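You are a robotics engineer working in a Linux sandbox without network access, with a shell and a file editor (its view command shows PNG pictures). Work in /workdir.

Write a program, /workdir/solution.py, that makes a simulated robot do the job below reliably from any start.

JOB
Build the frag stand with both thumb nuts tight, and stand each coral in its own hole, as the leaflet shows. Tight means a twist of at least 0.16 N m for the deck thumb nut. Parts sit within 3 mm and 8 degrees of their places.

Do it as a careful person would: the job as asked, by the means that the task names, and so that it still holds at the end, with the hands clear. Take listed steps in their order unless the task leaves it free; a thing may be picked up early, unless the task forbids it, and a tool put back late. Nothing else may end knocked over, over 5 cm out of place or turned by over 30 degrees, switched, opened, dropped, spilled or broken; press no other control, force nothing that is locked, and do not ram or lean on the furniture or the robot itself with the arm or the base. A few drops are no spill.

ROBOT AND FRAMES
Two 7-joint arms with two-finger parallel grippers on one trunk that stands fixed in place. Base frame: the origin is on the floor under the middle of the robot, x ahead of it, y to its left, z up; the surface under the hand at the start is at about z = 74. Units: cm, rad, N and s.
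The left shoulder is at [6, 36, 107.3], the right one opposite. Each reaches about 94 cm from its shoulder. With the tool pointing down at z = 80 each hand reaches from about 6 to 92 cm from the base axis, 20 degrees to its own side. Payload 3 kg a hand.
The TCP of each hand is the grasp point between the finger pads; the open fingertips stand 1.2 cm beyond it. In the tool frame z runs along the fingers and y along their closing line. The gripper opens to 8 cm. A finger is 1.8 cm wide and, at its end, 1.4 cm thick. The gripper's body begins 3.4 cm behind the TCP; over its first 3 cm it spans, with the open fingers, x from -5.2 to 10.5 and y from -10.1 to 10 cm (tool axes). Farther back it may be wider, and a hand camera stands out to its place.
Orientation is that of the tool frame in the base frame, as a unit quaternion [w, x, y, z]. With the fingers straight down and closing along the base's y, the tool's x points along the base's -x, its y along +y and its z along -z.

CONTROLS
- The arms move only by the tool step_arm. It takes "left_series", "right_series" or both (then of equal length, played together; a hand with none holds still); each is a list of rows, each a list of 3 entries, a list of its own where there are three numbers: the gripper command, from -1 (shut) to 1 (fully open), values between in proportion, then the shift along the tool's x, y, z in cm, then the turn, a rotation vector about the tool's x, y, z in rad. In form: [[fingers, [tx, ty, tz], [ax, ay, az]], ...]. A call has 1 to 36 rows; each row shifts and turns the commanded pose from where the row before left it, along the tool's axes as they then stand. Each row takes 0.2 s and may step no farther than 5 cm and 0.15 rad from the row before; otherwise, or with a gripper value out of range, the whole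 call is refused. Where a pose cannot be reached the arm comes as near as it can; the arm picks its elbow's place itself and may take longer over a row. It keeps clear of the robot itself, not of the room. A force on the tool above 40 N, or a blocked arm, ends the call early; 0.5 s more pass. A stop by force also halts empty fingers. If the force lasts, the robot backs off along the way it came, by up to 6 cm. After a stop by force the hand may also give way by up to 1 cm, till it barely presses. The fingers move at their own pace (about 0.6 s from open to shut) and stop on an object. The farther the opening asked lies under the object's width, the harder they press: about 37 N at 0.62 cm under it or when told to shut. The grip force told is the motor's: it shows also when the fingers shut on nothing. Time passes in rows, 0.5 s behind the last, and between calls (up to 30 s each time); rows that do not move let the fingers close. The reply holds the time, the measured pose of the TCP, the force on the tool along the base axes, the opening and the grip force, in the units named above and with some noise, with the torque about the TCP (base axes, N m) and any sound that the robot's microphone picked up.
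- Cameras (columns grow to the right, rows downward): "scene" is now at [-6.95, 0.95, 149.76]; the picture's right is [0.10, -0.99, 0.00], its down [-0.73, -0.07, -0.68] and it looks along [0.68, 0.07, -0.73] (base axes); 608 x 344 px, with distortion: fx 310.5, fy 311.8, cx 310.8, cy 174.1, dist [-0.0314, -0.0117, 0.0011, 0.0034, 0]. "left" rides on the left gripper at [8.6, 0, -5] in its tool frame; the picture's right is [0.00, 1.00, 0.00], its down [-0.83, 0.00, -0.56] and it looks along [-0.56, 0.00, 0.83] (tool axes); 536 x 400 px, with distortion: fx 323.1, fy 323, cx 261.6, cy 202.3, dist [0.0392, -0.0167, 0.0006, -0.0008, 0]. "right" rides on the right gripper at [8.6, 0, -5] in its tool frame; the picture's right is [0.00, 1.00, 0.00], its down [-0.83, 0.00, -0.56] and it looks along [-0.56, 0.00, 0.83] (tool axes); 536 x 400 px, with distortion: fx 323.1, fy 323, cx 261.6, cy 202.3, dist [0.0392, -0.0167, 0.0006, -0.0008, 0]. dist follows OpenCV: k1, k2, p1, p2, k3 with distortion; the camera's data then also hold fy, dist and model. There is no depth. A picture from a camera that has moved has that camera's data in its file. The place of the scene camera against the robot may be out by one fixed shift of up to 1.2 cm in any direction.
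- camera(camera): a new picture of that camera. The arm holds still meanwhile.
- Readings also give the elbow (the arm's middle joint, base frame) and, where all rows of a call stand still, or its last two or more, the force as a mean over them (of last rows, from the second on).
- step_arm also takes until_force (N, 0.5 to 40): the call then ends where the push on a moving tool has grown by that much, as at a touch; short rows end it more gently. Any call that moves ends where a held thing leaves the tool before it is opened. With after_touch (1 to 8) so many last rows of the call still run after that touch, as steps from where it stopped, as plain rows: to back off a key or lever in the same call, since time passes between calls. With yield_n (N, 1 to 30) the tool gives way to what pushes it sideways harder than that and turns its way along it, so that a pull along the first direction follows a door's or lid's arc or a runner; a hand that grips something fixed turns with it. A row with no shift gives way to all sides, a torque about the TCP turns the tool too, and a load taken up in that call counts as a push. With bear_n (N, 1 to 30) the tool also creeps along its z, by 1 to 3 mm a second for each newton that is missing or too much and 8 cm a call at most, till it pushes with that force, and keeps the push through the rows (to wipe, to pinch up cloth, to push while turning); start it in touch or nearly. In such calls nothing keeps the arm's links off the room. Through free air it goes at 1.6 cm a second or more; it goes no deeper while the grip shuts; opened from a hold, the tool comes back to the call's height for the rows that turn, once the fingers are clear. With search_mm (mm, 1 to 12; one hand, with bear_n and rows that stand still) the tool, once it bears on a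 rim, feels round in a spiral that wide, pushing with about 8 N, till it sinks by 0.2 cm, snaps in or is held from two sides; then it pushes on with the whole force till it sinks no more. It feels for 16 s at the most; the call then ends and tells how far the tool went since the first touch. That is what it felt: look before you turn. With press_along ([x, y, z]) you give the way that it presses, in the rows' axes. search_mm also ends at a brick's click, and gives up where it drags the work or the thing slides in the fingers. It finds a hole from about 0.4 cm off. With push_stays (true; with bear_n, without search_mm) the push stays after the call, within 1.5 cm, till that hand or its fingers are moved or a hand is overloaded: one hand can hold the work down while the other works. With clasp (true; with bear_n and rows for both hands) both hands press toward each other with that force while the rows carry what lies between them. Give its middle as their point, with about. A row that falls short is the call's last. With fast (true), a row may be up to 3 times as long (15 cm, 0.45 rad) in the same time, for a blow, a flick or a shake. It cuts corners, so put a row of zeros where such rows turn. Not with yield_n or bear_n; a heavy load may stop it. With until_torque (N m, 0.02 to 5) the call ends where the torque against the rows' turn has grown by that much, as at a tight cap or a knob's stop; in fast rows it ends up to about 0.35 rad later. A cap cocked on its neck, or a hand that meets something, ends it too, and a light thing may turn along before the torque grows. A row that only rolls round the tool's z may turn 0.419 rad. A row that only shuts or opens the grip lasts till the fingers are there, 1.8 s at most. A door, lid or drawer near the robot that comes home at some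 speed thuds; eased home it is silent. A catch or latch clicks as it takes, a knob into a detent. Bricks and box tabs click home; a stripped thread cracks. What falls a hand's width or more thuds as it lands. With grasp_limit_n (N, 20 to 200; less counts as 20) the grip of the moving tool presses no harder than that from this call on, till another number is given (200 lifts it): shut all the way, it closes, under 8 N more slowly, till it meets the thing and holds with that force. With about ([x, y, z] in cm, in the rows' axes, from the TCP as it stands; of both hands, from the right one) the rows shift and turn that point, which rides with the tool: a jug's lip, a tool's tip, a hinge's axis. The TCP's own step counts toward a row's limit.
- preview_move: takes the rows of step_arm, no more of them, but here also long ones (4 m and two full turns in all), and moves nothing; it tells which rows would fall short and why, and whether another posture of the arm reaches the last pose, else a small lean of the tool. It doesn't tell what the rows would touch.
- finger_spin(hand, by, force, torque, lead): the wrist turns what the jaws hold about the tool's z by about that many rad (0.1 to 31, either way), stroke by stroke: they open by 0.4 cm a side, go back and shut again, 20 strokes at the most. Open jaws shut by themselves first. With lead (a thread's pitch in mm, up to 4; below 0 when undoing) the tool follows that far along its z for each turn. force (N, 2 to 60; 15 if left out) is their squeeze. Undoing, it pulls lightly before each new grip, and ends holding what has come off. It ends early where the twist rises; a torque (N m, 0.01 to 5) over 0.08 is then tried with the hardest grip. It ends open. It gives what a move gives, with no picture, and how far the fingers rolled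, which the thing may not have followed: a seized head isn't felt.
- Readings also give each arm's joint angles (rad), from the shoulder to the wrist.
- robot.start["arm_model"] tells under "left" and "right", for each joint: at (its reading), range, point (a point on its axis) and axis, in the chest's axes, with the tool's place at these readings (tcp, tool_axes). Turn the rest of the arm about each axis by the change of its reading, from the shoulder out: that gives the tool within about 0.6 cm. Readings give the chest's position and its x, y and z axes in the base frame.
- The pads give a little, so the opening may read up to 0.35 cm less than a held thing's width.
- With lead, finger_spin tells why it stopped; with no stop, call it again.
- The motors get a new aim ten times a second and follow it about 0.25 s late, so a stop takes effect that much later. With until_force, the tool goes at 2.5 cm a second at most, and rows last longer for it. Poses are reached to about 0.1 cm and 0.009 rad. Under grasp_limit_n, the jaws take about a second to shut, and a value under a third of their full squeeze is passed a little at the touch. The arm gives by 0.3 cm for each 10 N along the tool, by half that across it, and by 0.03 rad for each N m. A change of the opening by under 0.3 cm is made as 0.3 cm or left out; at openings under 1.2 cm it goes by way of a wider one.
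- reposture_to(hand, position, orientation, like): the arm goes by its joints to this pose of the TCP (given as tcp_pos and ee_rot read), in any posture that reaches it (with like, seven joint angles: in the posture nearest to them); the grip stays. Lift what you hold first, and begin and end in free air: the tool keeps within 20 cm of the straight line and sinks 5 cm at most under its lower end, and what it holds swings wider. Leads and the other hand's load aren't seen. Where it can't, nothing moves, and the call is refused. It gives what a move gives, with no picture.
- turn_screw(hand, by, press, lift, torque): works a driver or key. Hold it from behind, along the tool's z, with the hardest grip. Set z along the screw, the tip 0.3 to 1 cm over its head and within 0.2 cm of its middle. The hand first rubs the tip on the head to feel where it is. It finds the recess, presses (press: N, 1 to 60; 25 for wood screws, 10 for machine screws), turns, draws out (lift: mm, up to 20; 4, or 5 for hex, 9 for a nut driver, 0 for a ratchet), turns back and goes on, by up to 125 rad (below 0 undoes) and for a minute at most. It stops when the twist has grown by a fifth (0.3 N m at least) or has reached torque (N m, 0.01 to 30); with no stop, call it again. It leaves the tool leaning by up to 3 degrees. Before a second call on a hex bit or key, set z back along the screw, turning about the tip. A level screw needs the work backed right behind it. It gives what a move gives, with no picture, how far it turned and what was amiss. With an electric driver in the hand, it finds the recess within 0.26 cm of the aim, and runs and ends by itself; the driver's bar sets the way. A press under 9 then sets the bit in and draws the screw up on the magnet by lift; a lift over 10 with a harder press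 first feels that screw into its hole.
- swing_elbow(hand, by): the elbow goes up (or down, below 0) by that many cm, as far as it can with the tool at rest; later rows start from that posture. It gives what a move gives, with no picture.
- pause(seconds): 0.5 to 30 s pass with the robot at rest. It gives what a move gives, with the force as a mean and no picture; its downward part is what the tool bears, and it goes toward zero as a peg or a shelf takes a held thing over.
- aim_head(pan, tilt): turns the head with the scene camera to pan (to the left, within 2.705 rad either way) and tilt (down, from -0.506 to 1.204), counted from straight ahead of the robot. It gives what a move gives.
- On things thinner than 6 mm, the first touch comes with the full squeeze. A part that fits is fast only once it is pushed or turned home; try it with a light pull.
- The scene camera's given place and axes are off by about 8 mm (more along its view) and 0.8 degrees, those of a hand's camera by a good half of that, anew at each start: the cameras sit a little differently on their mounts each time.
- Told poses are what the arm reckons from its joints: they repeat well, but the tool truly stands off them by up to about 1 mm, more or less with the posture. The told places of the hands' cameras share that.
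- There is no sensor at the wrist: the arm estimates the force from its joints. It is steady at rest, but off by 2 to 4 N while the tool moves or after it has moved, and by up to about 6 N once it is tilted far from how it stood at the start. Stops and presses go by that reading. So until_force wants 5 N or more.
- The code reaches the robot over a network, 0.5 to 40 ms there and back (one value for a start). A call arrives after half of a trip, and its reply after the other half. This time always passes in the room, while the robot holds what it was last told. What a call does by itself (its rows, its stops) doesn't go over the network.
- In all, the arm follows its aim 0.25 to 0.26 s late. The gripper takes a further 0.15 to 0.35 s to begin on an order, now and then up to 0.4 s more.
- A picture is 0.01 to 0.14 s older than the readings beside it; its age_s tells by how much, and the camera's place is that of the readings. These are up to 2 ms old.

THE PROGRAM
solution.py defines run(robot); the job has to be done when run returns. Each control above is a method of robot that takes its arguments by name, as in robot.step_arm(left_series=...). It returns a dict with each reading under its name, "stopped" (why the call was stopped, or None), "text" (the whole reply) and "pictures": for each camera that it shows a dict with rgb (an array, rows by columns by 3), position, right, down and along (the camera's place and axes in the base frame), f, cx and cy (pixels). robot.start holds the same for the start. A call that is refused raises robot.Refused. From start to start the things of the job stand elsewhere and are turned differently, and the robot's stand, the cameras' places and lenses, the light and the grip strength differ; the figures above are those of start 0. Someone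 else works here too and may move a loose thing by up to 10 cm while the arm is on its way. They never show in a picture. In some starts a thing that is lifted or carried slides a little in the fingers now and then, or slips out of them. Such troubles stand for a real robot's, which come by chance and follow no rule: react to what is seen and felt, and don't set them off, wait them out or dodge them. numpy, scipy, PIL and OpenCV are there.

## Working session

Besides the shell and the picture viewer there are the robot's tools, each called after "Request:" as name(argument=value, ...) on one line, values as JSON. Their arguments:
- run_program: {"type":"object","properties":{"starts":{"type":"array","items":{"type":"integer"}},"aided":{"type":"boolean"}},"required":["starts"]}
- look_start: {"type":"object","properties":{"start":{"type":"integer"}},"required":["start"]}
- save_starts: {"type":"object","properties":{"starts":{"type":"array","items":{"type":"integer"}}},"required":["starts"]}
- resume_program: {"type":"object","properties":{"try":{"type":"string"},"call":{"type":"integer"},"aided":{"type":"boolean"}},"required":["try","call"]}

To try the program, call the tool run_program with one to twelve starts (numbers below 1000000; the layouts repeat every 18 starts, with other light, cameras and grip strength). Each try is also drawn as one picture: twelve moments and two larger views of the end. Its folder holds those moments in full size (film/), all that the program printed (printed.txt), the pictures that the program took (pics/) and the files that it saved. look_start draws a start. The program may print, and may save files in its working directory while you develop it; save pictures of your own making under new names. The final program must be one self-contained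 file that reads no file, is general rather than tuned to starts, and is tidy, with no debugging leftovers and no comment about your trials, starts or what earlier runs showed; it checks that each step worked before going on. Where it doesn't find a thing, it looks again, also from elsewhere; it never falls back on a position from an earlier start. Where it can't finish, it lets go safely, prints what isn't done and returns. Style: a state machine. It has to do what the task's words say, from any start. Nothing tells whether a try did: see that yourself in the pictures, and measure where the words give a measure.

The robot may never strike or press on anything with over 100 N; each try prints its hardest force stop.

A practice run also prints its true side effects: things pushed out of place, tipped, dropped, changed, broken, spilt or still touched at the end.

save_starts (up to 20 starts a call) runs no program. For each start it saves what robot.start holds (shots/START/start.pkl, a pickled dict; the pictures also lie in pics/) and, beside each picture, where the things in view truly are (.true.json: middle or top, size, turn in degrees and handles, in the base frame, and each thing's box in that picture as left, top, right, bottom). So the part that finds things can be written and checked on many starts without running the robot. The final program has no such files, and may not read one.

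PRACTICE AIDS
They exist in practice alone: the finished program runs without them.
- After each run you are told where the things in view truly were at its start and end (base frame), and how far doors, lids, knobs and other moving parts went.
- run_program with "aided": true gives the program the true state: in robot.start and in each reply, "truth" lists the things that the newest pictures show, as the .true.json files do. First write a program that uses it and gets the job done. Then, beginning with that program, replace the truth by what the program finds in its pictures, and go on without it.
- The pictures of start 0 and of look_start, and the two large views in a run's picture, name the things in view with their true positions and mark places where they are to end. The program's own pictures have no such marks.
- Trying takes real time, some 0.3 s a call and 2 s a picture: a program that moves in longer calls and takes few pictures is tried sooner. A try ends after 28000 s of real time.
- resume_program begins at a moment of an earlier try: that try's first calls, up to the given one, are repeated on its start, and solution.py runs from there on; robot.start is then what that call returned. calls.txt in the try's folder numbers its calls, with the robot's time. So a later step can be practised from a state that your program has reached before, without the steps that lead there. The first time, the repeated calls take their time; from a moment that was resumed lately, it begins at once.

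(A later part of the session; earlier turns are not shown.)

```bash
cd /workdir; cat dev/p1_base.py dev/p5_arm.py
```

```text
"""Build the frag stand and stand each coral in its hole.

The hand cameras survey the table and are calibrated on the holes of the white plates.  Each part
is found by fitting its shape to the pictures, taken with a grip that a collision model allows,
and felt into its place.  A state machine runs the steps in the leaflet's order and checks each.
Lengths are in cm, angles in rad.
"""
import collections
import itertools
import math
from dataclasses import dataclass, field, replace

import cv2
import numpy as np
from scipy import ndimage, optimize, spatial
from scipy.spatial.transform import Rotation

# ---------------------------------------------------------------- the kit

TABLE = 74.0
HANDS = ("left", "right")
UP = np.array([0.0, 0.0, 1.0])

THICK = 0.8
BASE_TOP, BASE_HALF = 77.0, (15.0, 6.2)
STUDS, STUD_TOP, STUD_RADIUS = ((-13.5, 3.3), (13.5, 3.3)), 82.7, 0.3
BASE_HOLES = tuple((u, -3.7) for u in (-12.0, -7.2, -2.4, 2.4, 7.2, 12.0))
DECK_REST_TOP, DECK_TOP, DECK_HALF = 76.6, 81.8, (15.0, 2.5)
DECK_HOLES = tuple((u, 0.0) for u in (-9.2, -4.6, 0.0, 4.6, 9.2))
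DECK_EYES = ((-13.5, 0.0), (13.5, 0.0))
REST_HALF = (14.0, 2.0)
STEM = 1.6
RACK_TOP, RACK_HALF = 76.4, (9.0, 6.0)
RACK_HOLES = tuple((u, v) for u in (-5.8, 0.0, 5.8) for v in (-3.0, 3.0))
BASE_BORES = tuple((u, v, 0.6) for u, v in BASE_HOLES)
DECK_BORES = tuple((u, v, 0.6) for u, v in DECK_HOLES) + tuple((u, v, 0.35) for u, v in DECK_EYES)
RACK_BORES = tuple((u, v, 0.7) for u, v in RACK_HOLES)
LEAFLET_HALF, LEAFLET_DEPTH, LEAFLET_TOP = 21.0, 14.3, 101.0


# ---------------------------------------------------------------- geometry

def unit(v):
    return v / np.maximum(np.linalg.norm(v, axis=-1, keepdims=True), 1e-9)


def turn(vector):
    """Rotation matrix of a rotation vector."""
    return Rotation.from_rotvec(vector).as_matrix()


def turn_vector(matrix):
    return Rotation.from_matrix(matrix).as_rotvec()


def heading(angle):
    return np.array([math.cos(angle), math.sin(angle), 0.0])


def wrap(angle):
    return (angle + math.pi) % math.tau - math.pi


def pointing_down(yaw, pitch=0.0):
    """Tool axes with the fingers down; a positive pitch lowers the camera's side."""
    return turn(UP * yaw) @ turn([0.0, -pitch, 0.0]) @ np.diag([-1.0, 1.0, -1.0])


def across(axis):
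    """Two unit vectors square to an axis and to each other."""
    x, y, z = axis
    sign = math.copysign(1.0, z)
    a = -1.0 / (sign + z)
    return (np.array([1.0 + sign * x * x * a, sign * x * y * a, -sign * x]),
            np.array([x * y * a, sign + y * y * a, -y]))


def ring(count):
    angles = np.arange(count) * math.tau / count
    return np.c_[np.cos(angles), np.sin(angles), np.zeros(count)]


def box_corners(low, high):
    return np.array(list(itertools.product(*zip(low, high))), float)


def solid_gaps(beyond):
    """Distance from a solid, given the distances beyond its faces; below zero inside."""
    return np.sqrt(sum(np.maximum(values, 0) ** 2 for values in beyond)) + np.minimum(np.maximum.reduce(beyond), 0)


def box_gaps(points, boxes):
    """Distance of points from the nearest of some boxes."""
    points, gaps = np.moveaxis(points, -1, 0), np.inf
    for low, high in boxes:
        gaps = np.minimum(gaps, solid_gaps([np.maximum(a - values, values - b) for values, a, b in zip(points, low, high)]))
    return gaps


@dataclass(eq=False)
class Plate:
    """A level thing: the place of its middle, its turn and the height of its top."""
    x: float
    y: float
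    yaw: float
    top: float

    @property
    def axes(self):
        return turn(UP * self.yaw)

    @property
    def middle(self):
        return np.array([self.x, self.y, self.top])

    def shifted(self, change):
        return Plate(self.x + change[0], self.y + change[1], self.yaw + change[5], self.top)

    def follow(self, other):
        self.x, self.y, self.yaw = other.x, other.y, other.yaw

    def crosswise(self, line):
        """The direction across it that is nearer to a line."""
        return self.axes[:, 1] * math.copysign(1.0, self.axes[:, 1] @ line)

    def at(self, u, v, z=None):
        return self.points([[u, v, self.top if z is None else z]])[0]

    def points(self, local):
        """Base-frame places of points given as (along, across, height over the floor)."""
        return np.asarray(local, float) @ self.axes.T + [self.x, self.y, 0.0]

    def local(self, points):
        return (np.asarray(points, float) - [self.x, self.y, 0.0]) @ self.axes

    def box(self, half, low, high):
        return self.points(box_corners((-half[0], -half[1], low), (half[0], half[1], high)))


# A finger in slices: half its width, its thickness, and from where to where along the tool.
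FINGER = ((0.9, 1.33, -0.6, 1.2), (0.95, 1.7, -1.1, -0.6), (1.0, 2.1, -1.6, -1.1), (1.05, 2.6, -3.4, -1.6))


def finger_boxes(opening):
    """Both fingers as boxes (low corner, high corner) in the tool frame."""
    boxes = []
    for half_x, thick, z0, z1 in FINGER:
        boxes.append(((-half_x, opening / 2, z0), (half_x, opening / 2 + thick, z1)))
        boxes.append(((-half_x, -opening / 2 - thick, z0), (half_x, -opening / 2, z1)))
    return boxes


# ---------------------------------------------------------------- the arms

MOST_ROWS = 36


class Trouble(Exception):
    """A step did not go as it should."""


@dataclass
class Pose:
    """Place and axes of a tool."""
    place: np.ndarray
    axes: np.ndarray

    def moved(self, shift):
        return Pose(self.place + shift, self.axes)

    def raised(self, height):
        return self.moved(UP * height)

    def backed(self, distance):
        return self.moved(-distance * self.axes[:, 2])

    def carry(self, local):
        """Base-frame places of points in the tool frame."""
        return local @ self.axes.T + self.place

    def local(self, points):
        return (points - self.place) @ self.axes

    def lean_and_yaw(self):
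        """The axes as a lean (a level rotation vector) after a yaw with the fingers down."""
        along = self.axes[:, 2]
        lean = unit(np.cross(-UP, along)) * math.acos(np.clip(-along[2], -1, 1))
        side = turn(-lean) @ self.axes[:, 1]
        return lean, math.atan2(-side[0], side[1])


def pose_at(x, y, z, yaw=0.0, pitch=0.0):
    return Pose(np.array([x, y, z], float), pointing_down(yaw, pitch))


class Chain:
    """An arm's kinematics."""

    def __init__(self, start, hand):
        model, chest = start["arm_model"][hand], np.array(start["chest axes"], float)
        self.side = 1 if hand == "left" else -1
        self.at = np.array(model["at"])
        self.low, self.high = np.array(model["range"]).T
        self.points = np.array(model["point"]) @ chest + start["chest position"]
        self.axes = np.array(model["axis"]) @ chest
        self.tcp = np.array(model["tcp"]) @ chest + start["chest position"]
        self.tool = Rotation.from_matrix((np.array(model["tool_axes"]) @ chest).T).as_matrix()

    def bearing(self, place):
        return math.atan2(place[1] - self.points[0, 1], place[0] - self.points[0, 0])

    def yaw_of(self, pose, roll=None):
        """A pose's yaw, counted round the way on which the last joint is nearest to `roll`."""
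        roll = (self.low[6] + self.high[6]) / 2 if roll is None else roll
        near = self.bearing(pose.place) + self.side * roll
        return near + wrap(pose.lean_and_yaw()[1] - near)

    def roll_of(self, pose):
        """About the last joint's angle at a pose."""
        return self.side * (self.yaw_of(pose) - self.bearing(pose.place))

    def roll_left(self, roll):
        """How far the last joint can still turn a nut down."""
        return roll - self.low[6] if self.side > 0 else self.high[6] - roll

    def forward(self, angles):
        count = len(angles)
        spin, shift = np.tile(np.eye(3), (count, 1, 1)), np.zeros((count, 3))
        points, axes = np.empty((count, 7, 3)), np.empty((count, 7, 3))
        for i in range(7):
            points[:, i], axes[:, i] = spin @ self.points[i] + shift, spin @ self.axes[i]
            spin = spin @ turn((angles[:, i] - self.at[i])[:, None] * self.axes[i])
            shift = points[:, i] - spin @ self.points[i]
        return spin @ self.tcp + shift, spin @ self.tool, points, axes

    def solve(self, poses):
        """For each pose: whether it is well in reach, and the places of the wrist and the elbow."""
        places, goals = np.array([p.place for p in poses]), np.array([p.axes for p in poses])
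        angles = np.array([[-self.side * self.bearing(p.place), 0.5, 0.0, 1.7, 0.0, 1.0, self.roll_of(p)]
                           for p in poses])
        low, high = self.low + [0.12, 0.12, 0.12, 0.58, 0.12, 0.12, 0.3], self.high - [*[0.12] * 6, 0.3]
        for _ in range(16):
            tcp, tool, points, axes = self.forward(angles)
            error = np.c_[(places - tcp) / 30, turn_vector(goals @ tool.transpose(0, 2, 1))]
            jacobian = np.concatenate([np.cross(axes, tcp[:, None] - points) / 30, axes], axis=2)
            gram = jacobian.transpose(0, 2, 1) @ jacobian + 1e-3 * np.eye(6)
            step = (jacobian @ np.linalg.solve(gram, error[..., None]))[..., 0]
            angles = np.clip(angles + np.clip(step, -0.4, 0.4), low, high)
        return np.linalg.norm(error, axis=1) < 0.004, points[:, 5], points[:, 3]

    def legs(self, stops, roll, step, angle):
        """The poses along each leg of a way, turning as the last joint allows; it begins at `roll`."""
        legs, yaw0 = [], self.yaw_of(stops[0], roll)
        for start, end in zip(stops, stops[1:]):
            lean0, lean1, yaw1 = start.lean_and_yaw()[0], end.lean_and_yaw()[0], self.yaw_of(end)
            if abs(wrap(yaw1 - yaw0)) + abs(self.bearing(end.place) - self.bearing(start.place)) < 0.25:
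                yaw1 = yaw0 + wrap(yaw1 - yaw0)
            count = max(1, math.ceil(np.linalg.norm(end.place - start.place) / step),
                        math.ceil((np.linalg.norm(lean1 - lean0) + abs(yaw1 - yaw0)) / angle))
            legs.append([Pose(start.place + t * (end.place - start.place),
                              turn(lean0 + t * (lean1 - lean0)) @ pointing_down(yaw0 + t * (yaw1 - yaw0)))
                         for t in np.arange(1, count + 1) / count])
            yaw0 = yaw1
        return legs


class Arm:
    """One arm: its readings, the pose that it was told, and its moves."""

    def __init__(self, robot, hand):
        self.robot, self.hand = robot, hand
        self.chain = Chain(robot.start, hand)
        self.mount = np.zeros(6)
        self.gain = np.full(3, 1 / 255, np.float32)
        self.read(robot.start)
        self.aim, self.opening = self.pose, self.width
        self.parked = False

    def read(self, reply):
        w, x, y, z = reply[self.hand + "_ee_rot"]
        self.pose = Pose(np.array(reply[self.hand + "_tcp_pos"], float), Rotation.from_quat([x, y, z, w]).as_matrix())
        self.width = reply[self.hand + "_width"]
        self.twist = reply[self.hand + "_ft_torque"][2]
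        self.joints = reply[self.hand + "_joint angles"]
        self.roll = self.joints[6]
        self.stopped = reply["stopped"] or ""

    def settle(self, reply, exact=True):
        """Take a move's reply, and keep track of the pose that the arm now aims at."""
        self.read(reply)
        slip = turn_vector(self.pose.axes @ self.aim.axes.T)
        drift = self.pose.place - self.aim.place
        if self.stopped or not exact or np.linalg.norm(drift) > 0.3 or np.linalg.norm(slip) > 0.03:
            self.aim = self.pose
        else:
            self.aim = Pose(self.aim.place + 0.25 * drift, turn(0.25 * slip) @ self.aim.axes)

    def series(self, poses):
        """The rows that lead from the aim through poses, under their name."""
        fingers = float(np.clip(self.opening / 4 - 1, -1, 1))
        return {self.hand + "_series": [[fingers, a.local(b.place).tolist(), turn_vector(a.axes.T @ b.axes).tolist()]
                                        for a, b in zip([self.aim, *poses], poses)]}

    def route(self, waypoints, step=4.5):
        """One pose for each row of a move through waypoints, with a rest at each corner."""
        legs = self.chain.legs([self.aim, *waypoints], self.roll, step, 0.145)
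        return [pose for leg in legs for pose in leg + leg[-1:]][:-1]

    def play(self, poses, exact=True, **options):
        reply = self.robot.step_arm(**self.series(poses), **options)
        self.aim = poses[-1]
        self.settle(reply, exact)

    def can_follow(self, waypoints):
        """Whether the arm, in its present posture, would get through waypoints."""
        poses = self.route(waypoints)
        poses = poses[::-math.ceil(len(poses) / MOST_ROWS)][::-1]
        return "every row is in reach" in self.robot.preview_move(**self.series(poses))["text"]

    @property
    def twisted(self):
        """How far the upper arm or the wrist is from its plain posture; over 1 is awkward."""
        return max(abs(self.joints[2]), abs(self.joints[4]) / 2.3)

    def untwist(self, pose):
        """Go by the joints, through free air, to the plain posture at a pose."""
        x, y, z, w = Rotation.from_matrix(pose.axes).as_quat().tolist()
        plain = [-self.chain.side * self.chain.bearing(pose.place), -0.6, 0.0, 2.7, 0.0, 1.0, self.chain.roll_of(pose)]
        reply = self.robot.reposture_to(hand=self.hand, position=pose.place.tolist(), orientation=[w, x, y, z], like=plain)
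        self.settle(reply, exact=False)

    def move(self, *waypoints, step=4.5, opening=None):
        """Go through waypoints in free air."""
        self.opening = self.opening if opening is None else opening
        poses = self.route(waypoints, step)
        for first in range(0, len(poses), MOST_ROWS):
            batch = poses[first:first + MOST_ROWS]
            self.play(batch)
            if self.stopped or np.linalg.norm(self.pose.place - batch[-1].place) > 0.8:
                raise Trouble(f"the {self.hand} arm did not get there: {self.stopped or 'out of reach'}")

    def trim(self, pose, within=0.08):
        """Work off what a move has left of its sideways error."""
        for _ in range(3):
            miss, slip = pose.place - self.pose.place, turn_vector(pose.axes @ self.pose.axes.T)
            if np.linalg.norm(miss[:2]) < within and abs(miss[2]) < 2 * within and np.linalg.norm(slip) < within / 8:
                return
            self.play([Pose(self.aim.place + 0.8 * miss, turn(0.7 * slip) @ self.aim.axes)])

    def feel(self, pose, force, step):
        """Go slowly towards a pose until the tool meets a force; tells whether it got there."""
        poses = self.route([pose], step)
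        for first in range(0, len(poses), MOST_ROWS):
            self.play(poses[first:first + MOST_ROWS], until_force=force)
            if self.stopped:
                return False
        return True

    def lower(self, depth, expected):
        """Go down by up to a depth until the tool bears; an unexpected stop has to come twice."""
        bottom = self.aim.raised(-depth)
        for _ in range(4):
            before = self.pose.place[2]
            if self.feel(bottom, 5.0, 0.22) or expected() or before - self.pose.place[2] < 0.15:
                return

    def rise(self, height):
        """Go straight up, gently at first."""
        top = self.aim.raised(height)
        if not self.feel(self.aim.raised(2.5), 12.0, 0.5):
            raise Trouble(f"the {self.hand} hand did not come up freely: {self.stopped}")
        self.move(top, step=2.5)

    def screw(self, angle, lead):
        """Roll round the tool's z, following a lead per rad; tells whether the roll was free."""
        count = math.ceil(abs(angle) / 0.41)
        poses = [Pose(self.aim.carry(UP * lead * a), self.aim.axes @ turn(UP * a)) for a in np.linspace(0, angle, count + 1)[1:]]
        if poses:
            self.play(poses, **({"until_torque": 0.25} if lead else {}))
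        return not self.stopped

    def bear(self, force, **options):
        """Press straight down."""
        self.play([self.aim] * 4, exact=False, bear_n=force, press_along=(-self.pose.axes[2]).tolist(), **options)

    def grip(self, opening):
        self.opening = opening
        self.play([self.aim])

    def look(self, solids):
        """A picture from this hand; `solids` are the things known to hide the table."""
        picture = self.robot.camera(camera=self.hand)["pictures"][self.hand]
        view = View(picture, self.hand, self.mount, self.pose.place, self.pose.axes, self.width)
        if not self.mount.any():
            view.correct(margin=18)
        view.balance(solids, self.gain)
        self.gain = view.gain
        return view


def move_together(arms, waypoints):
    """Move both arms at once, each through its own waypoints."""
    routes = [arm.route(way) for arm, way in zip(arms, waypoints)]
    length = max(map(len, routes))
    routes = [route + route[-1:] * (length - len(route)) for route in routes]
    for first in range(0, length, MOST_ROWS):
        batches = [route[first:first + MOST_ROWS] for route in routes]
        reply = arms[0].robot.step_arm(**arms[0].series(batches[0]), **arms[1].series(batches[1]))
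        for arm, batch in zip(arms, batches):
            arm.aim = batch[-1]
            arm.settle(reply)
        if reply["stopped"]:
            raise Trouble(f"the arms were stopped: {reply['stopped']}")
```

```bash
cd /workdir; cat dev/p7_job.py
```

```text
# ---------------------------------------------------------------- finding everything

def both_sides(*poses):
    return [(pose_at(x, y, z, yaw, pitch), pose_at(x, -y, z, -yaw, pitch)) for x, y, z, yaw, pitch in poses]


# Each tour is a list of poses for the left and the right hand; later tours look from elsewhere.
TOURS = (
    both_sides((44, 40, 108, 0, -0.3), (42, 17, 103, -0.4, -0.2), (56, 22, 102, -1.2, -0.1),
               (73, 22, 104, -1.0, -0.2), (70, 46, 112, 0.25, -0.25), (56, 30, 103, 1.1, -0.1))
    + [(pose_at(66, 4, 106, 0, -0.35), pose_at(52, -48, 108, -0.5, -0.3)),
       (pose_at(52, 48, 108, 0.5, -0.3), pose_at(50, -2, 106, 0, -0.35))],
    both_sides((36, 46, 100, 0, -0.2), (36, 20, 98, -0.7, -0.3), (50, 20, 98, -1.5, 0.0), (66, 21, 104, -1.5, -0.3),
               (76, 34, 106, -0.5, -0.5), (64, 48, 100, 1.3, -0.2), (48, 48, 100, 1.5, -0.2)),
    both_sides((40, 30, 118, 0, -0.5), (50, 24, 116, -0.5, -0.7), (66, 36, 116, 0, -0.7), (56, 50, 116, 0.9, -0.6)))
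PARKED = dict(zip(HANDS, both_sides((38, 50, 108, 0, 0))[0]))


def is_home(views, part, world):
    """Whether the pictures show a coral or a spacer standing in its place."""
    body = world.home(part).body(part)
    views = nearest_views(views, body.middle, 5)
    if part.kind == "spacer":
        return fit_outline(views, body, body_outline, 0.05 * freedoms_of(body), 300)[1] > 0.16
    world.single_out(views, part)
    seen, score = refine(views, body, world.scenery)
    return score > 0.55 and np.linalg.norm(seen.foot - body.foot) < 0.45


def find_world(views, scenery, done, ghosts):
    """The world as the pictures show it; `ghosts` are bodies that a close look did not bear out."""
    world = World(scenery, {}, {part for part in done if part.kind not in CORALS})
    if scenery.mounted:
        world.done |= set(PARTS[:PARTS.index(DECK) + 1])
    due = CORALS if scenery.mounted else ("spacer",)
    expected = replace(world, done=world.done | done)
    world.done |= {part for part in world.waiting() if part.kind in due and is_home(views, part, expected)}
    for colour in (*HUES, "black"):
        parts = [part for part in world.waiting() if part.colour == colour]
        others = [body for body in world.bodies() + ghosts if colour in (body.colour, "black")]
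        if not parts:
            continue
        found = (find_bodies(views, colour, [part.kind for part in parts], scenery, others) if colour in HUES
                 else find_spacers(views, len(parts), scenery, others))
        for kind in {part.kind for part in parts}:
            bodies = [body for body in found if body.kind == kind]
            orders = itertools.permutations(part for part in parts if part.kind == kind)
            world.loose.update(min((list(zip(order, bodies)) for order in orders), key=lambda pairs: sum(
                body.gap(scenery.base.at(part.u, part.v)) for part, body in pairs)))
    for part, body in list(world.loose.items()):
        if part.kind in due and body.tilt == 0 and np.linalg.norm(body.foot - world.home(part).body(part).foot) < 0.45:
            world.done.add(part)
            del world.loose[part]
    return world


# ---------------------------------------------------------------- the job

MOST_TROUBLES, MOST_PLANS = 30, 80
FREE_AIR = 93.0
EMPTY, TIGHT, PITCH = 0.3, 0.25, 0.1
FREE_TURN, STROKE = 5.3 * math.tau, 5.2


class Job:
    """The state machine: each state is a method that does one step and returns the next state."""

    def __init__(self, robot):
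        self.robot = robot
        self.arms = [Arm(robot, hand) for hand in HANDS]
        self.world = self.errand = None
        self.surveyed = self.in_doubt = self.held = False
        self.shunned, self.settled, self.ghosts = collections.defaultdict(list), set(), []
        self.turned, self.plans, self.sightings = collections.Counter(), 0, 0

    def run(self):
        state, troubles = self.survey, 0
        while state and troubles < MOST_TROUBLES + 3:
            try:
                state = state()
            except (Trouble, self.robot.Refused, ValueError, IndexError, cv2.error) as trouble:
                print(f"{state.__name__}: {trouble}")
                troubles += 1
                state = self.recover if troubles < MOST_TROUBLES else self.finish
        missing = ", ".join(map(str, self.world.waiting() if self.world else PARTS))
        print(f"Not done: {missing}." if missing else "The stand is built and every coral stands in its hole.")

    # ------------------------------------------------------------ moving and looking

    def other(self, arm):
        return self.arms[1 - self.arms.index(arm)]

    def load(self, arm):
        """The boxes, in the tool frame, of what a hand holds."""
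        return self.errand.grip.boxes(self.errand.part) if self.held and self.errand.arm is arm else []

    def travel(self, arm, goal, opening=None):
        """Go by a free way to a pose; an arm that has got twisted is set right first."""
        opening, load, other = arm.opening if opening is None else opening, self.load(arm), self.other(arm)
        room = self.world.room(extra=[hand_points(other.pose, other.width, self.load(other))])
        width = arm.width if load else max(opening, arm.width)
        way = room.way(arm, goal, width, load)
        arm.parked = False
        if not load and arm.twisted > 1.0 or not arm.can_follow(way):
            back = room.way(arm, PARKED[arm.hand], width, load)
            if arm.can_follow(back):
                arm.move(*back)
            else:
                arm.feel(arm.aim.raised(max(0.0, FREE_AIR + 4 - arm.pose.place[2])), 12.0, 2.0)
            if arm.pose.place[2] > FREE_AIR:
                arm.untwist(PARKED[arm.hand])
            way = room.way(arm, goal, width, load)
            if not arm.can_follow(way):
                raise Trouble(f"the {arm.hand} arm cannot follow its way")
        arm.move(*way, opening=opening)

    def park(self, arm):
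        if not arm.parked:
            self.travel(arm, PARKED[arm.hand])
            arm.parked = True

    def tour(self, poses):
        """Pictures from both hands along a tour."""
        for arm in self.arms if self.world else ():
            self.park(arm)
            if arm.twisted > 0.3:
                arm.untwist(arm.aim)
        for arm in self.arms:
            arm.opening, arm.parked = 8.0, False
        views = []
        for pair in poses:
            move_together(self.arms, [[pose] for pose in pair])
            views += [self.look(arm) if self.world else arm.look([]) for arm in self.arms]
        return views

    def rack_views(self):
        """Close pictures of the racks, which sharpen the cameras' calibration."""
        views, room = [], self.world.room()
        for rack, yaw in itertools.product(self.world.scenery.racks, (-0.9, 0.9)):
            arm, pose = self.arms[int(rack.y < 0)], pose_at(rack.x, rack.y, 87.0, yaw).moved(-1.5 * heading(yaw))
            if room.reaches(arm, [pose])[0] and room.clearance([pose], 8.0)[0] > 2:
                self.park(self.other(arm))
                self.travel(arm, pose)
                views.append(self.look(arm))
        return views

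    def look(self, arm):
        """A picture from a hand, with the small parts and the hand's load masked."""
        things = [body.skin() for body in self.world.bodies()]
        for box in self.load(arm):
            part, grip = self.errand.part, self.errand.grip
            things.append(arm.pose.carry(box_corners(*box)) if part is DECK else grip.body(part, arm.pose).skin())
        view = arm.look(self.world.scenery.solids() + things)
        view.mask(things)
        return view

    def follow(self, plate, view, pivot):
        """Bring the place of the stand, a rack or the loose deck up to date, if a picture shows enough of it."""
        scenery = self.world.scenery
        outlines = {scenery.base: stand_outline if scenery.mounted else base_outline, scenery.deck: deck_outline}
        outline = outlines.get(plate, rack_outline)
        if len(outline(view, plate)) < 12:
            return
        seen, share = track_plate(view, plate, outline, pivot)
        if share < 0.28:
            raise Trouble("a plate is not where it was")
        plate.follow(seen)
        if scenery.mounted:
            scenery.deck.follow(mounted_deck(scenery.base))

    def sight_part(self):
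        """Look at the errand's part once more and aim the grip at it; tells whether the plan still holds."""
        errand, world, part = self.errand, self.world, self.errand.part
        errand.views.append(self.look(errand.arm))
        closing = errand.pick.pose.axes @ errand.grip.line
        if part is DECK:
            self.follow(world.scenery.deck, errand.views[-1], errand.pick.pose.place)
            body, closing = world.body(DECK), world.scenery.deck.crosswise(closing)
        else:
            world.single_out(errand.views, part)
            body, score = find_again(errand.views, errand.body, world.scenery)
            if score < 0.55:
                self.ghosts += [errand.body] if score < 0.3 else []
                raise Trouble(f"the {part} is not where it was")
            world.loose[part] = body
        shift = np.linalg.norm(body.spine() - errand.body.spine(), axis=1).max()
        errand.body, errand.pick.pose = body, errand.grip.pose(body, closing)
        return shift < 0.7 and errand.arm.can_follow([errand.pick.pose])

    def sight_load(self, views):
        """See how the part sits in the hand by now."""
        errand, pose = self.errand, self.errand.arm.pose
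        body, share = sight_held(views, errand.grip.body(errand.part, pose), pose.place, pose.axes)
        if share < 0.2:
            raise Trouble(f"the {errand.part} cannot be made out in the hand")
        errand.grip = errand.grip.as_seen(body, pose)

    def holds_well(self):
        width, grip = self.errand.arm.width, self.errand.grip
        return width > EMPTY if grip.rough else abs(width - grip.width) < 0.35

    def check_hold(self):
        if not self.holds_well():
            raise Trouble(f"the {self.errand.arm.hand} hand does not hold the {self.errand.part} as it should")

    def height(self):
        """How far the held part is above its seat."""
        return self.errand.arm.pose.carry(self.errand.grip.foot)[2] - self.errand.seat.level

    # ------------------------------------------------------------ states: finding and taking

    def survey(self):
        """Look over the whole table; look again from elsewhere as long as something is missing."""
        views, known, self.surveyed, self.in_doubt = [], self.world, False, False
        for poses in TOURS:
            views += self.tour(poses)
            scenery = find_scenery(views, known and known.scenery)
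            if scenery and not self.world:
                self.world = World(scenery, {}, set())
                views += self.rack_views()
                scenery = find_scenery(views)
            if scenery:
                for view in views:
                    view.balance(scenery.solids(), view.gain)
                self.world = find_world(views, scenery, known.done if known else set(), self.ghosts)
                self.surveyed = True
                if all(map(self.world.knows, PARTS)):
                    break
                self.ghosts = []
        if not self.surveyed:
            print("survey: the base or the deck cannot be found")
            return self.finish
        self.settled = {part for part in self.settled if part in known.loose and part in self.world.loose
                        and np.linalg.norm(known.loose[part].middle - self.world.loose[part].middle) < 0.7}
        return self.choose

    def choose(self):
        """Plan the next errand; when none is left, look everything over once more."""
        self.errand, waiting = None, self.world.waiting()
        if self.in_doubt:
            return self.survey
        self.plans += 1
        if waiting and self.world.knows(waiting[0]) and self.plans < MOST_PLANS:
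            self.errand = self.world.next_errand(self.arms, self.shunned, self.settled)
        if self.errand:
            self.surveyed = False
            return self.approach
        if waiting and self.surveyed:
            print(f"choose: the {waiting[0]} cannot be found or got at")
        return self.finish if self.surveyed else self.survey

    def approach(self):
        """Go over the part and look at it closely; at one that lies or is hidden, from its sides as well."""
        errand, arm = self.errand, self.errand.arm
        self.sightings += 1
        if self.sightings > 3:
            raise Trouble(f"the {errand.part} looks different each time")
        self.park(self.other(arm))
        for pose in self.world.vantages(errand):
            self.travel(arm, pose, errand.pick.opening)
            errand.views.append(self.look(arm))
        self.travel(arm, errand.pick.pose.raised(HOVER), errand.pick.opening)
        return self.take if self.sight_part() else self.choose

    def take(self):
        """Come down round the part and shut the fingers."""
        errand, arm, world = self.errand, self.errand.arm, self.world
        if not arm.feel(errand.pick.pose.raised(2.2), 10.0, 1.0):
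            raise Trouble(f"the {arm.hand} hand met something over the {errand.part}")
        if not self.sight_part():
            arm.move(arm.aim.raised(HOVER - 2.2))
            return self.choose
        arm.move(errand.pick.pose.raised(1.5))
        arm.trim(errand.pick.pose.raised(1.5))
        arm.feel(arm.aim.raised(-1.5), 8.0, 0.4)
        if np.linalg.norm(arm.pose.place - errand.pick.pose.place) > 0.3:
            raise Trouble(f"the {arm.hand} hand met something beside the {errand.part}")
        arm.trim(errand.pick.pose, 0.09)
        errand.grip, self.sightings = errand.grip.as_taken(errand.body, arm.pose), 0
        arm.grip(0.0)
        self.check_hold()
        world.loose.pop(errand.part, None)
        home = world.home(errand.part)
        if errand.part.kind == "nut" and errand.body.tilt == 0 and errand.body.gap(home.body(errand.part).foot) < 0.6:
            errand.seat = home
            return self.run_down
        return self.lift

    def lift(self):
        """Draw the part out from under any edge, and up."""
        errand, arm = self.errand, self.errand.arm
        way_out, self.held = self.world.way_out(errand.body), True
        if errand.part is DECK:
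            self.world.scenery.deck = None
        if way_out.any():
            arm.feel(arm.aim.moved(way_out + UP * 0.2), 10.0, 0.4)
        arm.rise(HOVER)
        self.check_hold()
        return self.carry if errand.seat else self.pass_on if errand.meeting else self.shed

    def pass_on(self):
        """Present the part to the other hand, which takes it by its upper end."""
        errand, giver = self.errand, self.errand.arm
        taker, part = self.other(giver), errand.part
        first, second, grip = errand.meeting
        self.travel(giver, first)
        self.check_hold()
        self.travel(taker, second.backed(2 * HOVER), grip.width + SLACK)
        taker.move(second.backed(HOVER), step=2.5)
        self.sight_load([self.look(giver), self.look(taker)])
        body = errand.grip.body(part, giver.pose)
        pose = grip.pose(body, second.axes[:, 1])
        if taker.feel(pose.backed(1.5), 8.0, 1.0):
            taker.trim(pose.backed(1.5))
            taker.feel(pose, 8.0, 0.4)
            taker.trim(pose, 0.09)
            grip = grip.as_taken(body, taker.pose)
            taker.grip(0.0)
        if abs(taker.width - grip.width) > 0.35:
            taker.grip(grip.width + SLACK)
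            taker.move(second.backed(2 * HOVER), step=2.0)
            raise Trouble(f"the {taker.hand} hand did not get the {part}")
        self.errand = Errand(part, body, taker, grip, None, None, 0.0)
        giver.grip(errand.grip.width + 1.0)
        giver.move(giver.aim.backed(HOVER), step=2.0)
        self.park(giver)
        return self.stow

    # ------------------------------------------------------------ states: setting down

    def stow(self):
        """Choose a spare place for the held part."""
        errand, world = self.errand, self.world
        seats = itertools.chain(world.good_seats(self.arms, errand.part), world.spare_seats(errand.part)[:30])
        errand.seat = next((seat for seat in seats if world.puts(errand.arm, errand.part, errand.grip, seat)), None)
        return self.carry if errand.seat and self.holds_well() else self.shed

    def carry(self):
        """Take the part over its seat."""
        errand, arm = self.errand, self.errand.arm
        puts = self.world.puts(arm, errand.part, errand.grip, errand.seat)
        if not puts:
            raise Trouble(f"there is no room to set down the {errand.part}")
        errand.put = min(puts, key=lambda put: put.cost + 0.08 * abs(arm.chain.roll_of(put.pose) - arm.roll))
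        errand.tries = 0
        self.travel(arm, errand.put.pose.raised(errand.seat.depth + 5.0))
        self.check_hold()
        return self.line_up

    def line_up(self):
        """Look at the seat and the held part, and bring the part just over the seat."""
        errand, arm, seat, part = self.errand, self.errand.arm, self.errand.seat, self.errand.part
        screwed = part.kind == "nut" and seat.final
        for height in (0.6,) if errand.tries else (2.2, 0.6):
            view, closing = self.look(arm), errand.put.pose.axes[:, 1]
            self.sight_load([view])
            if seat.plate and seat.plate is not self.world.scenery.rest:
                self.follow(seat.plate, view, seat.body(part).foot)
            if screwed and abs(errand.grip.lean) > 5:
                raise Trouble("the nut has turned in the fingers")
            grip = replace(errand.grip, axis=-UP) if screwed else errand.grip
            errand.put.pose = grip.pose(seat.body(part), seat.plate.crosswise(closing) if part is DECK else closing)
            goal = errand.put.pose.raised(seat.depth + height)
            if not arm.feel(goal, 10.0, 0.8):
                raise Trouble(f"the way down with the {part} was cut short: {arm.stopped}")
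            self.check_hold()
        arm.trim(goal, 0.06)
        errand.tries += 1
        return self.start_nut if screwed else self.set_down

    def set_down(self):
        """Lower the part until it bears; on a rim, feel round for the way in."""
        arm, depth = self.errand.arm, self.errand.seat.depth
        arm.lower(depth + 1.3, lambda: self.height() < 0.6 or depth - 0.4 < self.height() < depth + 0.2)
        self.check_hold()
        if self.height() > max(0.6, depth - 0.4):
            arm.bear(6, search_mm=4)
            self.check_hold()
        if 0.6 < self.height() < depth - 0.4:
            arm.bear(8, yield_n=3)
            self.check_hold()
        return self.let_go if self.height() < 0.6 else self.back_off

    def back_off(self):
        """The part has not gone in: lift it and try again."""
        errand, arm = self.errand, self.errand.arm
        arm.feel(arm.aim.raised(errand.seat.depth - self.height() + 2.2), 12.0, 0.5)
        self.check_hold()
        if errand.tries >= 3:
            raise Trouble(f"the {errand.part} does not go into its place")
        return self.line_up

    def let_go(self):
        """Open the fingers, rise, and see that the part stands where it should."""
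        errand, arm, world = self.errand, self.errand.arm, self.world
        part, seat = errand.part, errand.seat
        if self.held:
            arm.grip(errand.put.opening)
            self.held = False
        if seat.final:
            world.done.add(part)
        elif part is not DECK:
            world.loose[part] = seat.body(part)
        if part is DECK:
            world.scenery.deck = mounted_deck(seat.plate) if seat.final else replace(seat.plate, top=DECK_REST_TOP)
        self.settled.add(part)
        arm.rise(HOVER)
        if seat.final:
            view = self.look(arm)
            self.follow(seat.plate, view, seat.body(part).foot)
            if part.kind in CORALS and not is_home([view], part, world):
                world.done.remove(part)
                raise Trouble(f"the {part} does not seem to stand in its hole")
        self.shunned.clear()
        return self.choose

    # ------------------------------------------------------------ states: the nuts

    def start_nut(self):
        """Touch the stud with the nut, at and round the aim, until it sinks onto the thread."""
        arm, start, touches = self.errand.arm, self.errand.arm.aim, []
        offsets = [np.zeros(3), *(0.2 * ring(5)), *(0.38 * ring(7))]
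        while offsets and len(touches) < 16:
            offset = offsets.pop(0)
            if touches:
                arm.move(arm.aim.raised(start.place[2] - arm.aim.place[2]), start.moved(offset), step=0.5)
                arm.trim(start.moved(offset))
            arm.lower(1.7, lambda: self.height() < 0.6)
            self.check_hold()
            touches.append((self.height(), *offset))
            if self.height() < max(0.12, max(touches)[0] - 0.2):
                self.held, self.turned[self.errand.part] = False, 0.0
                return self.run_down
            if min(touches)[0] < self.height() - 0.2 and min(touches)[1:] != tuple(offset):
                offsets.insert(0, np.array(min(touches)[1:]))
        return self.back_off

    def run_down(self):
        """Turn the nut in long strokes for as long as it is sure to run free."""
        arm, nut = self.errand.arm, self.errand.part
        sweep = [Pose(arm.pose.place, turn(UP * angle) @ arm.pose.axes) for angle in np.arange(0, math.tau, 0.2)]
        stroke = STROKE if self.world.room(site=arm.pose.place - UP * 2).clearance(sweep, 3.2).min() > 0.4 else 1.2
        stops = 0
        while self.turned[nut] < FREE_TURN - 0.5 and stops < 2:
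            roll = arm.roll
            arm.grip(0.0)
            self.check_hold()
            angle = max(0.05, min(stroke, arm.chain.roll_left(roll) - 0.25, FREE_TURN - self.turned[nut]))
            free = arm.screw(angle, PITCH / math.tau)
            self.turned[nut] += angle if free else abs(arm.roll - roll)
            stops = 0 if free else stops + 1
            arm.grip(3.2)
            back = stroke if self.turned[nut] < FREE_TURN - 0.5 else stroke / 2
            arm.screw(-min(back, STROKE + 0.25 - arm.chain.roll_left(arm.roll)), 0.0)
        return self.tighten

    def tighten(self):
        """Spin the nut on until the twist rises, and test that it bears that twist."""
        arm, nut, proofs = self.errand.arm, self.errand.part, 0
        for _ in range(8):
            arm.move(arm.aim.raised(max(0.0, NUT_TIGHT + 1.6 - arm.pose.place[2])))
            reply = self.robot.finger_spin(hand=arm.hand, by=8.0, force=22.0, lead=10 * PITCH, torque=TIGHT)
            arm.settle(reply, exact=False)
            arm.opening = arm.width
            self.turned[nut] += abs(reply["fingers rolled"])
            if self.turned[nut] > FREE_TURN - math.tau:
                proofs += ("twist" in arm.stopped) + self.bears_twist()
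            if proofs >= 2:
                return self.let_go
        raise Trouble("a nut does not come tight")

    def bears_twist(self):
        """Turn the nut on by a few degrees with the hardest grip; tells whether it stood firm."""
        arm, idle, twists = self.errand.arm, [], []
        arm.screw(-max(0.2, 1.3 - arm.chain.roll_left(arm.roll)), 0.0)
        for _ in range(5):
            arm.screw(0.03, 0.0)
            idle.append(arm.twist)
        arm.grip(0.0)
        self.check_hold()
        while len(twists) < 4 or len(twists) < 8 and np.mean(twists[-3:]) < 0.2:
            arm.screw(0.03, 0.0)
            twists.append(arm.twist - np.mean(idle[1:]))
        arm.grip(3.6)
        return bool(np.mean(twists[-3:]) >= 0.2)

    # ------------------------------------------------------------ states: when something went wrong

    def recover(self):
        """Get the hand clear, and see what it still holds."""
        errand, reply = self.errand, self.robot.pause(seconds=1.0)
        self.sightings, self.in_doubt = 0, True
        for arm in self.arms:
            arm.settle(reply)
        if not errand:
            return self.survey
        arm = errand.arm
        self.shunned[errand.part].append((arm.hand, errand.grip.lean))
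        self.held = self.held and arm.width > EMPTY
        if not self.held and arm.opening < EMPTY:
            arm.grip(max(arm.width + 0.9, 3.0))
        arm.feel(arm.aim.raised(np.clip(90 - arm.pose.place[2], 0.0, HOVER)), 12.0, 0.5)
        if not self.held:
            self.errand = None
            return self.survey
        self.park(self.other(arm))
        return self.stow if self.holds_well() and errand.seat and errand.seat.final else self.shed

    def shed(self):
        """Lay the held part down on an open place of the table, however it sits in the hand."""
        errand, arm = self.errand, self.errand.arm
        errand.seat = None
        pose = self.world.open_pose(arm, errand.part, errand.grip)
        if pose:
            self.travel(arm, pose)
        self.lay_down()
        return self.survey

    def lay_down(self):
        arm = self.errand.arm
        arm.lower(arm.pose.place[2] - TABLE, lambda: False)
        arm.grip(min(8.0, max(arm.width + 1.0, 3.6)))
        self.held, self.errand = False, None
        arm.rise(HOVER)

    def finish(self):
        """Lay down anything held, and take the hands clear."""
        if self.held:
            self.lay_down()
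        for arm in self.arms if self.world else ():
            self.park(arm)
        return None


def run(robot):
    Job(robot).run()
```

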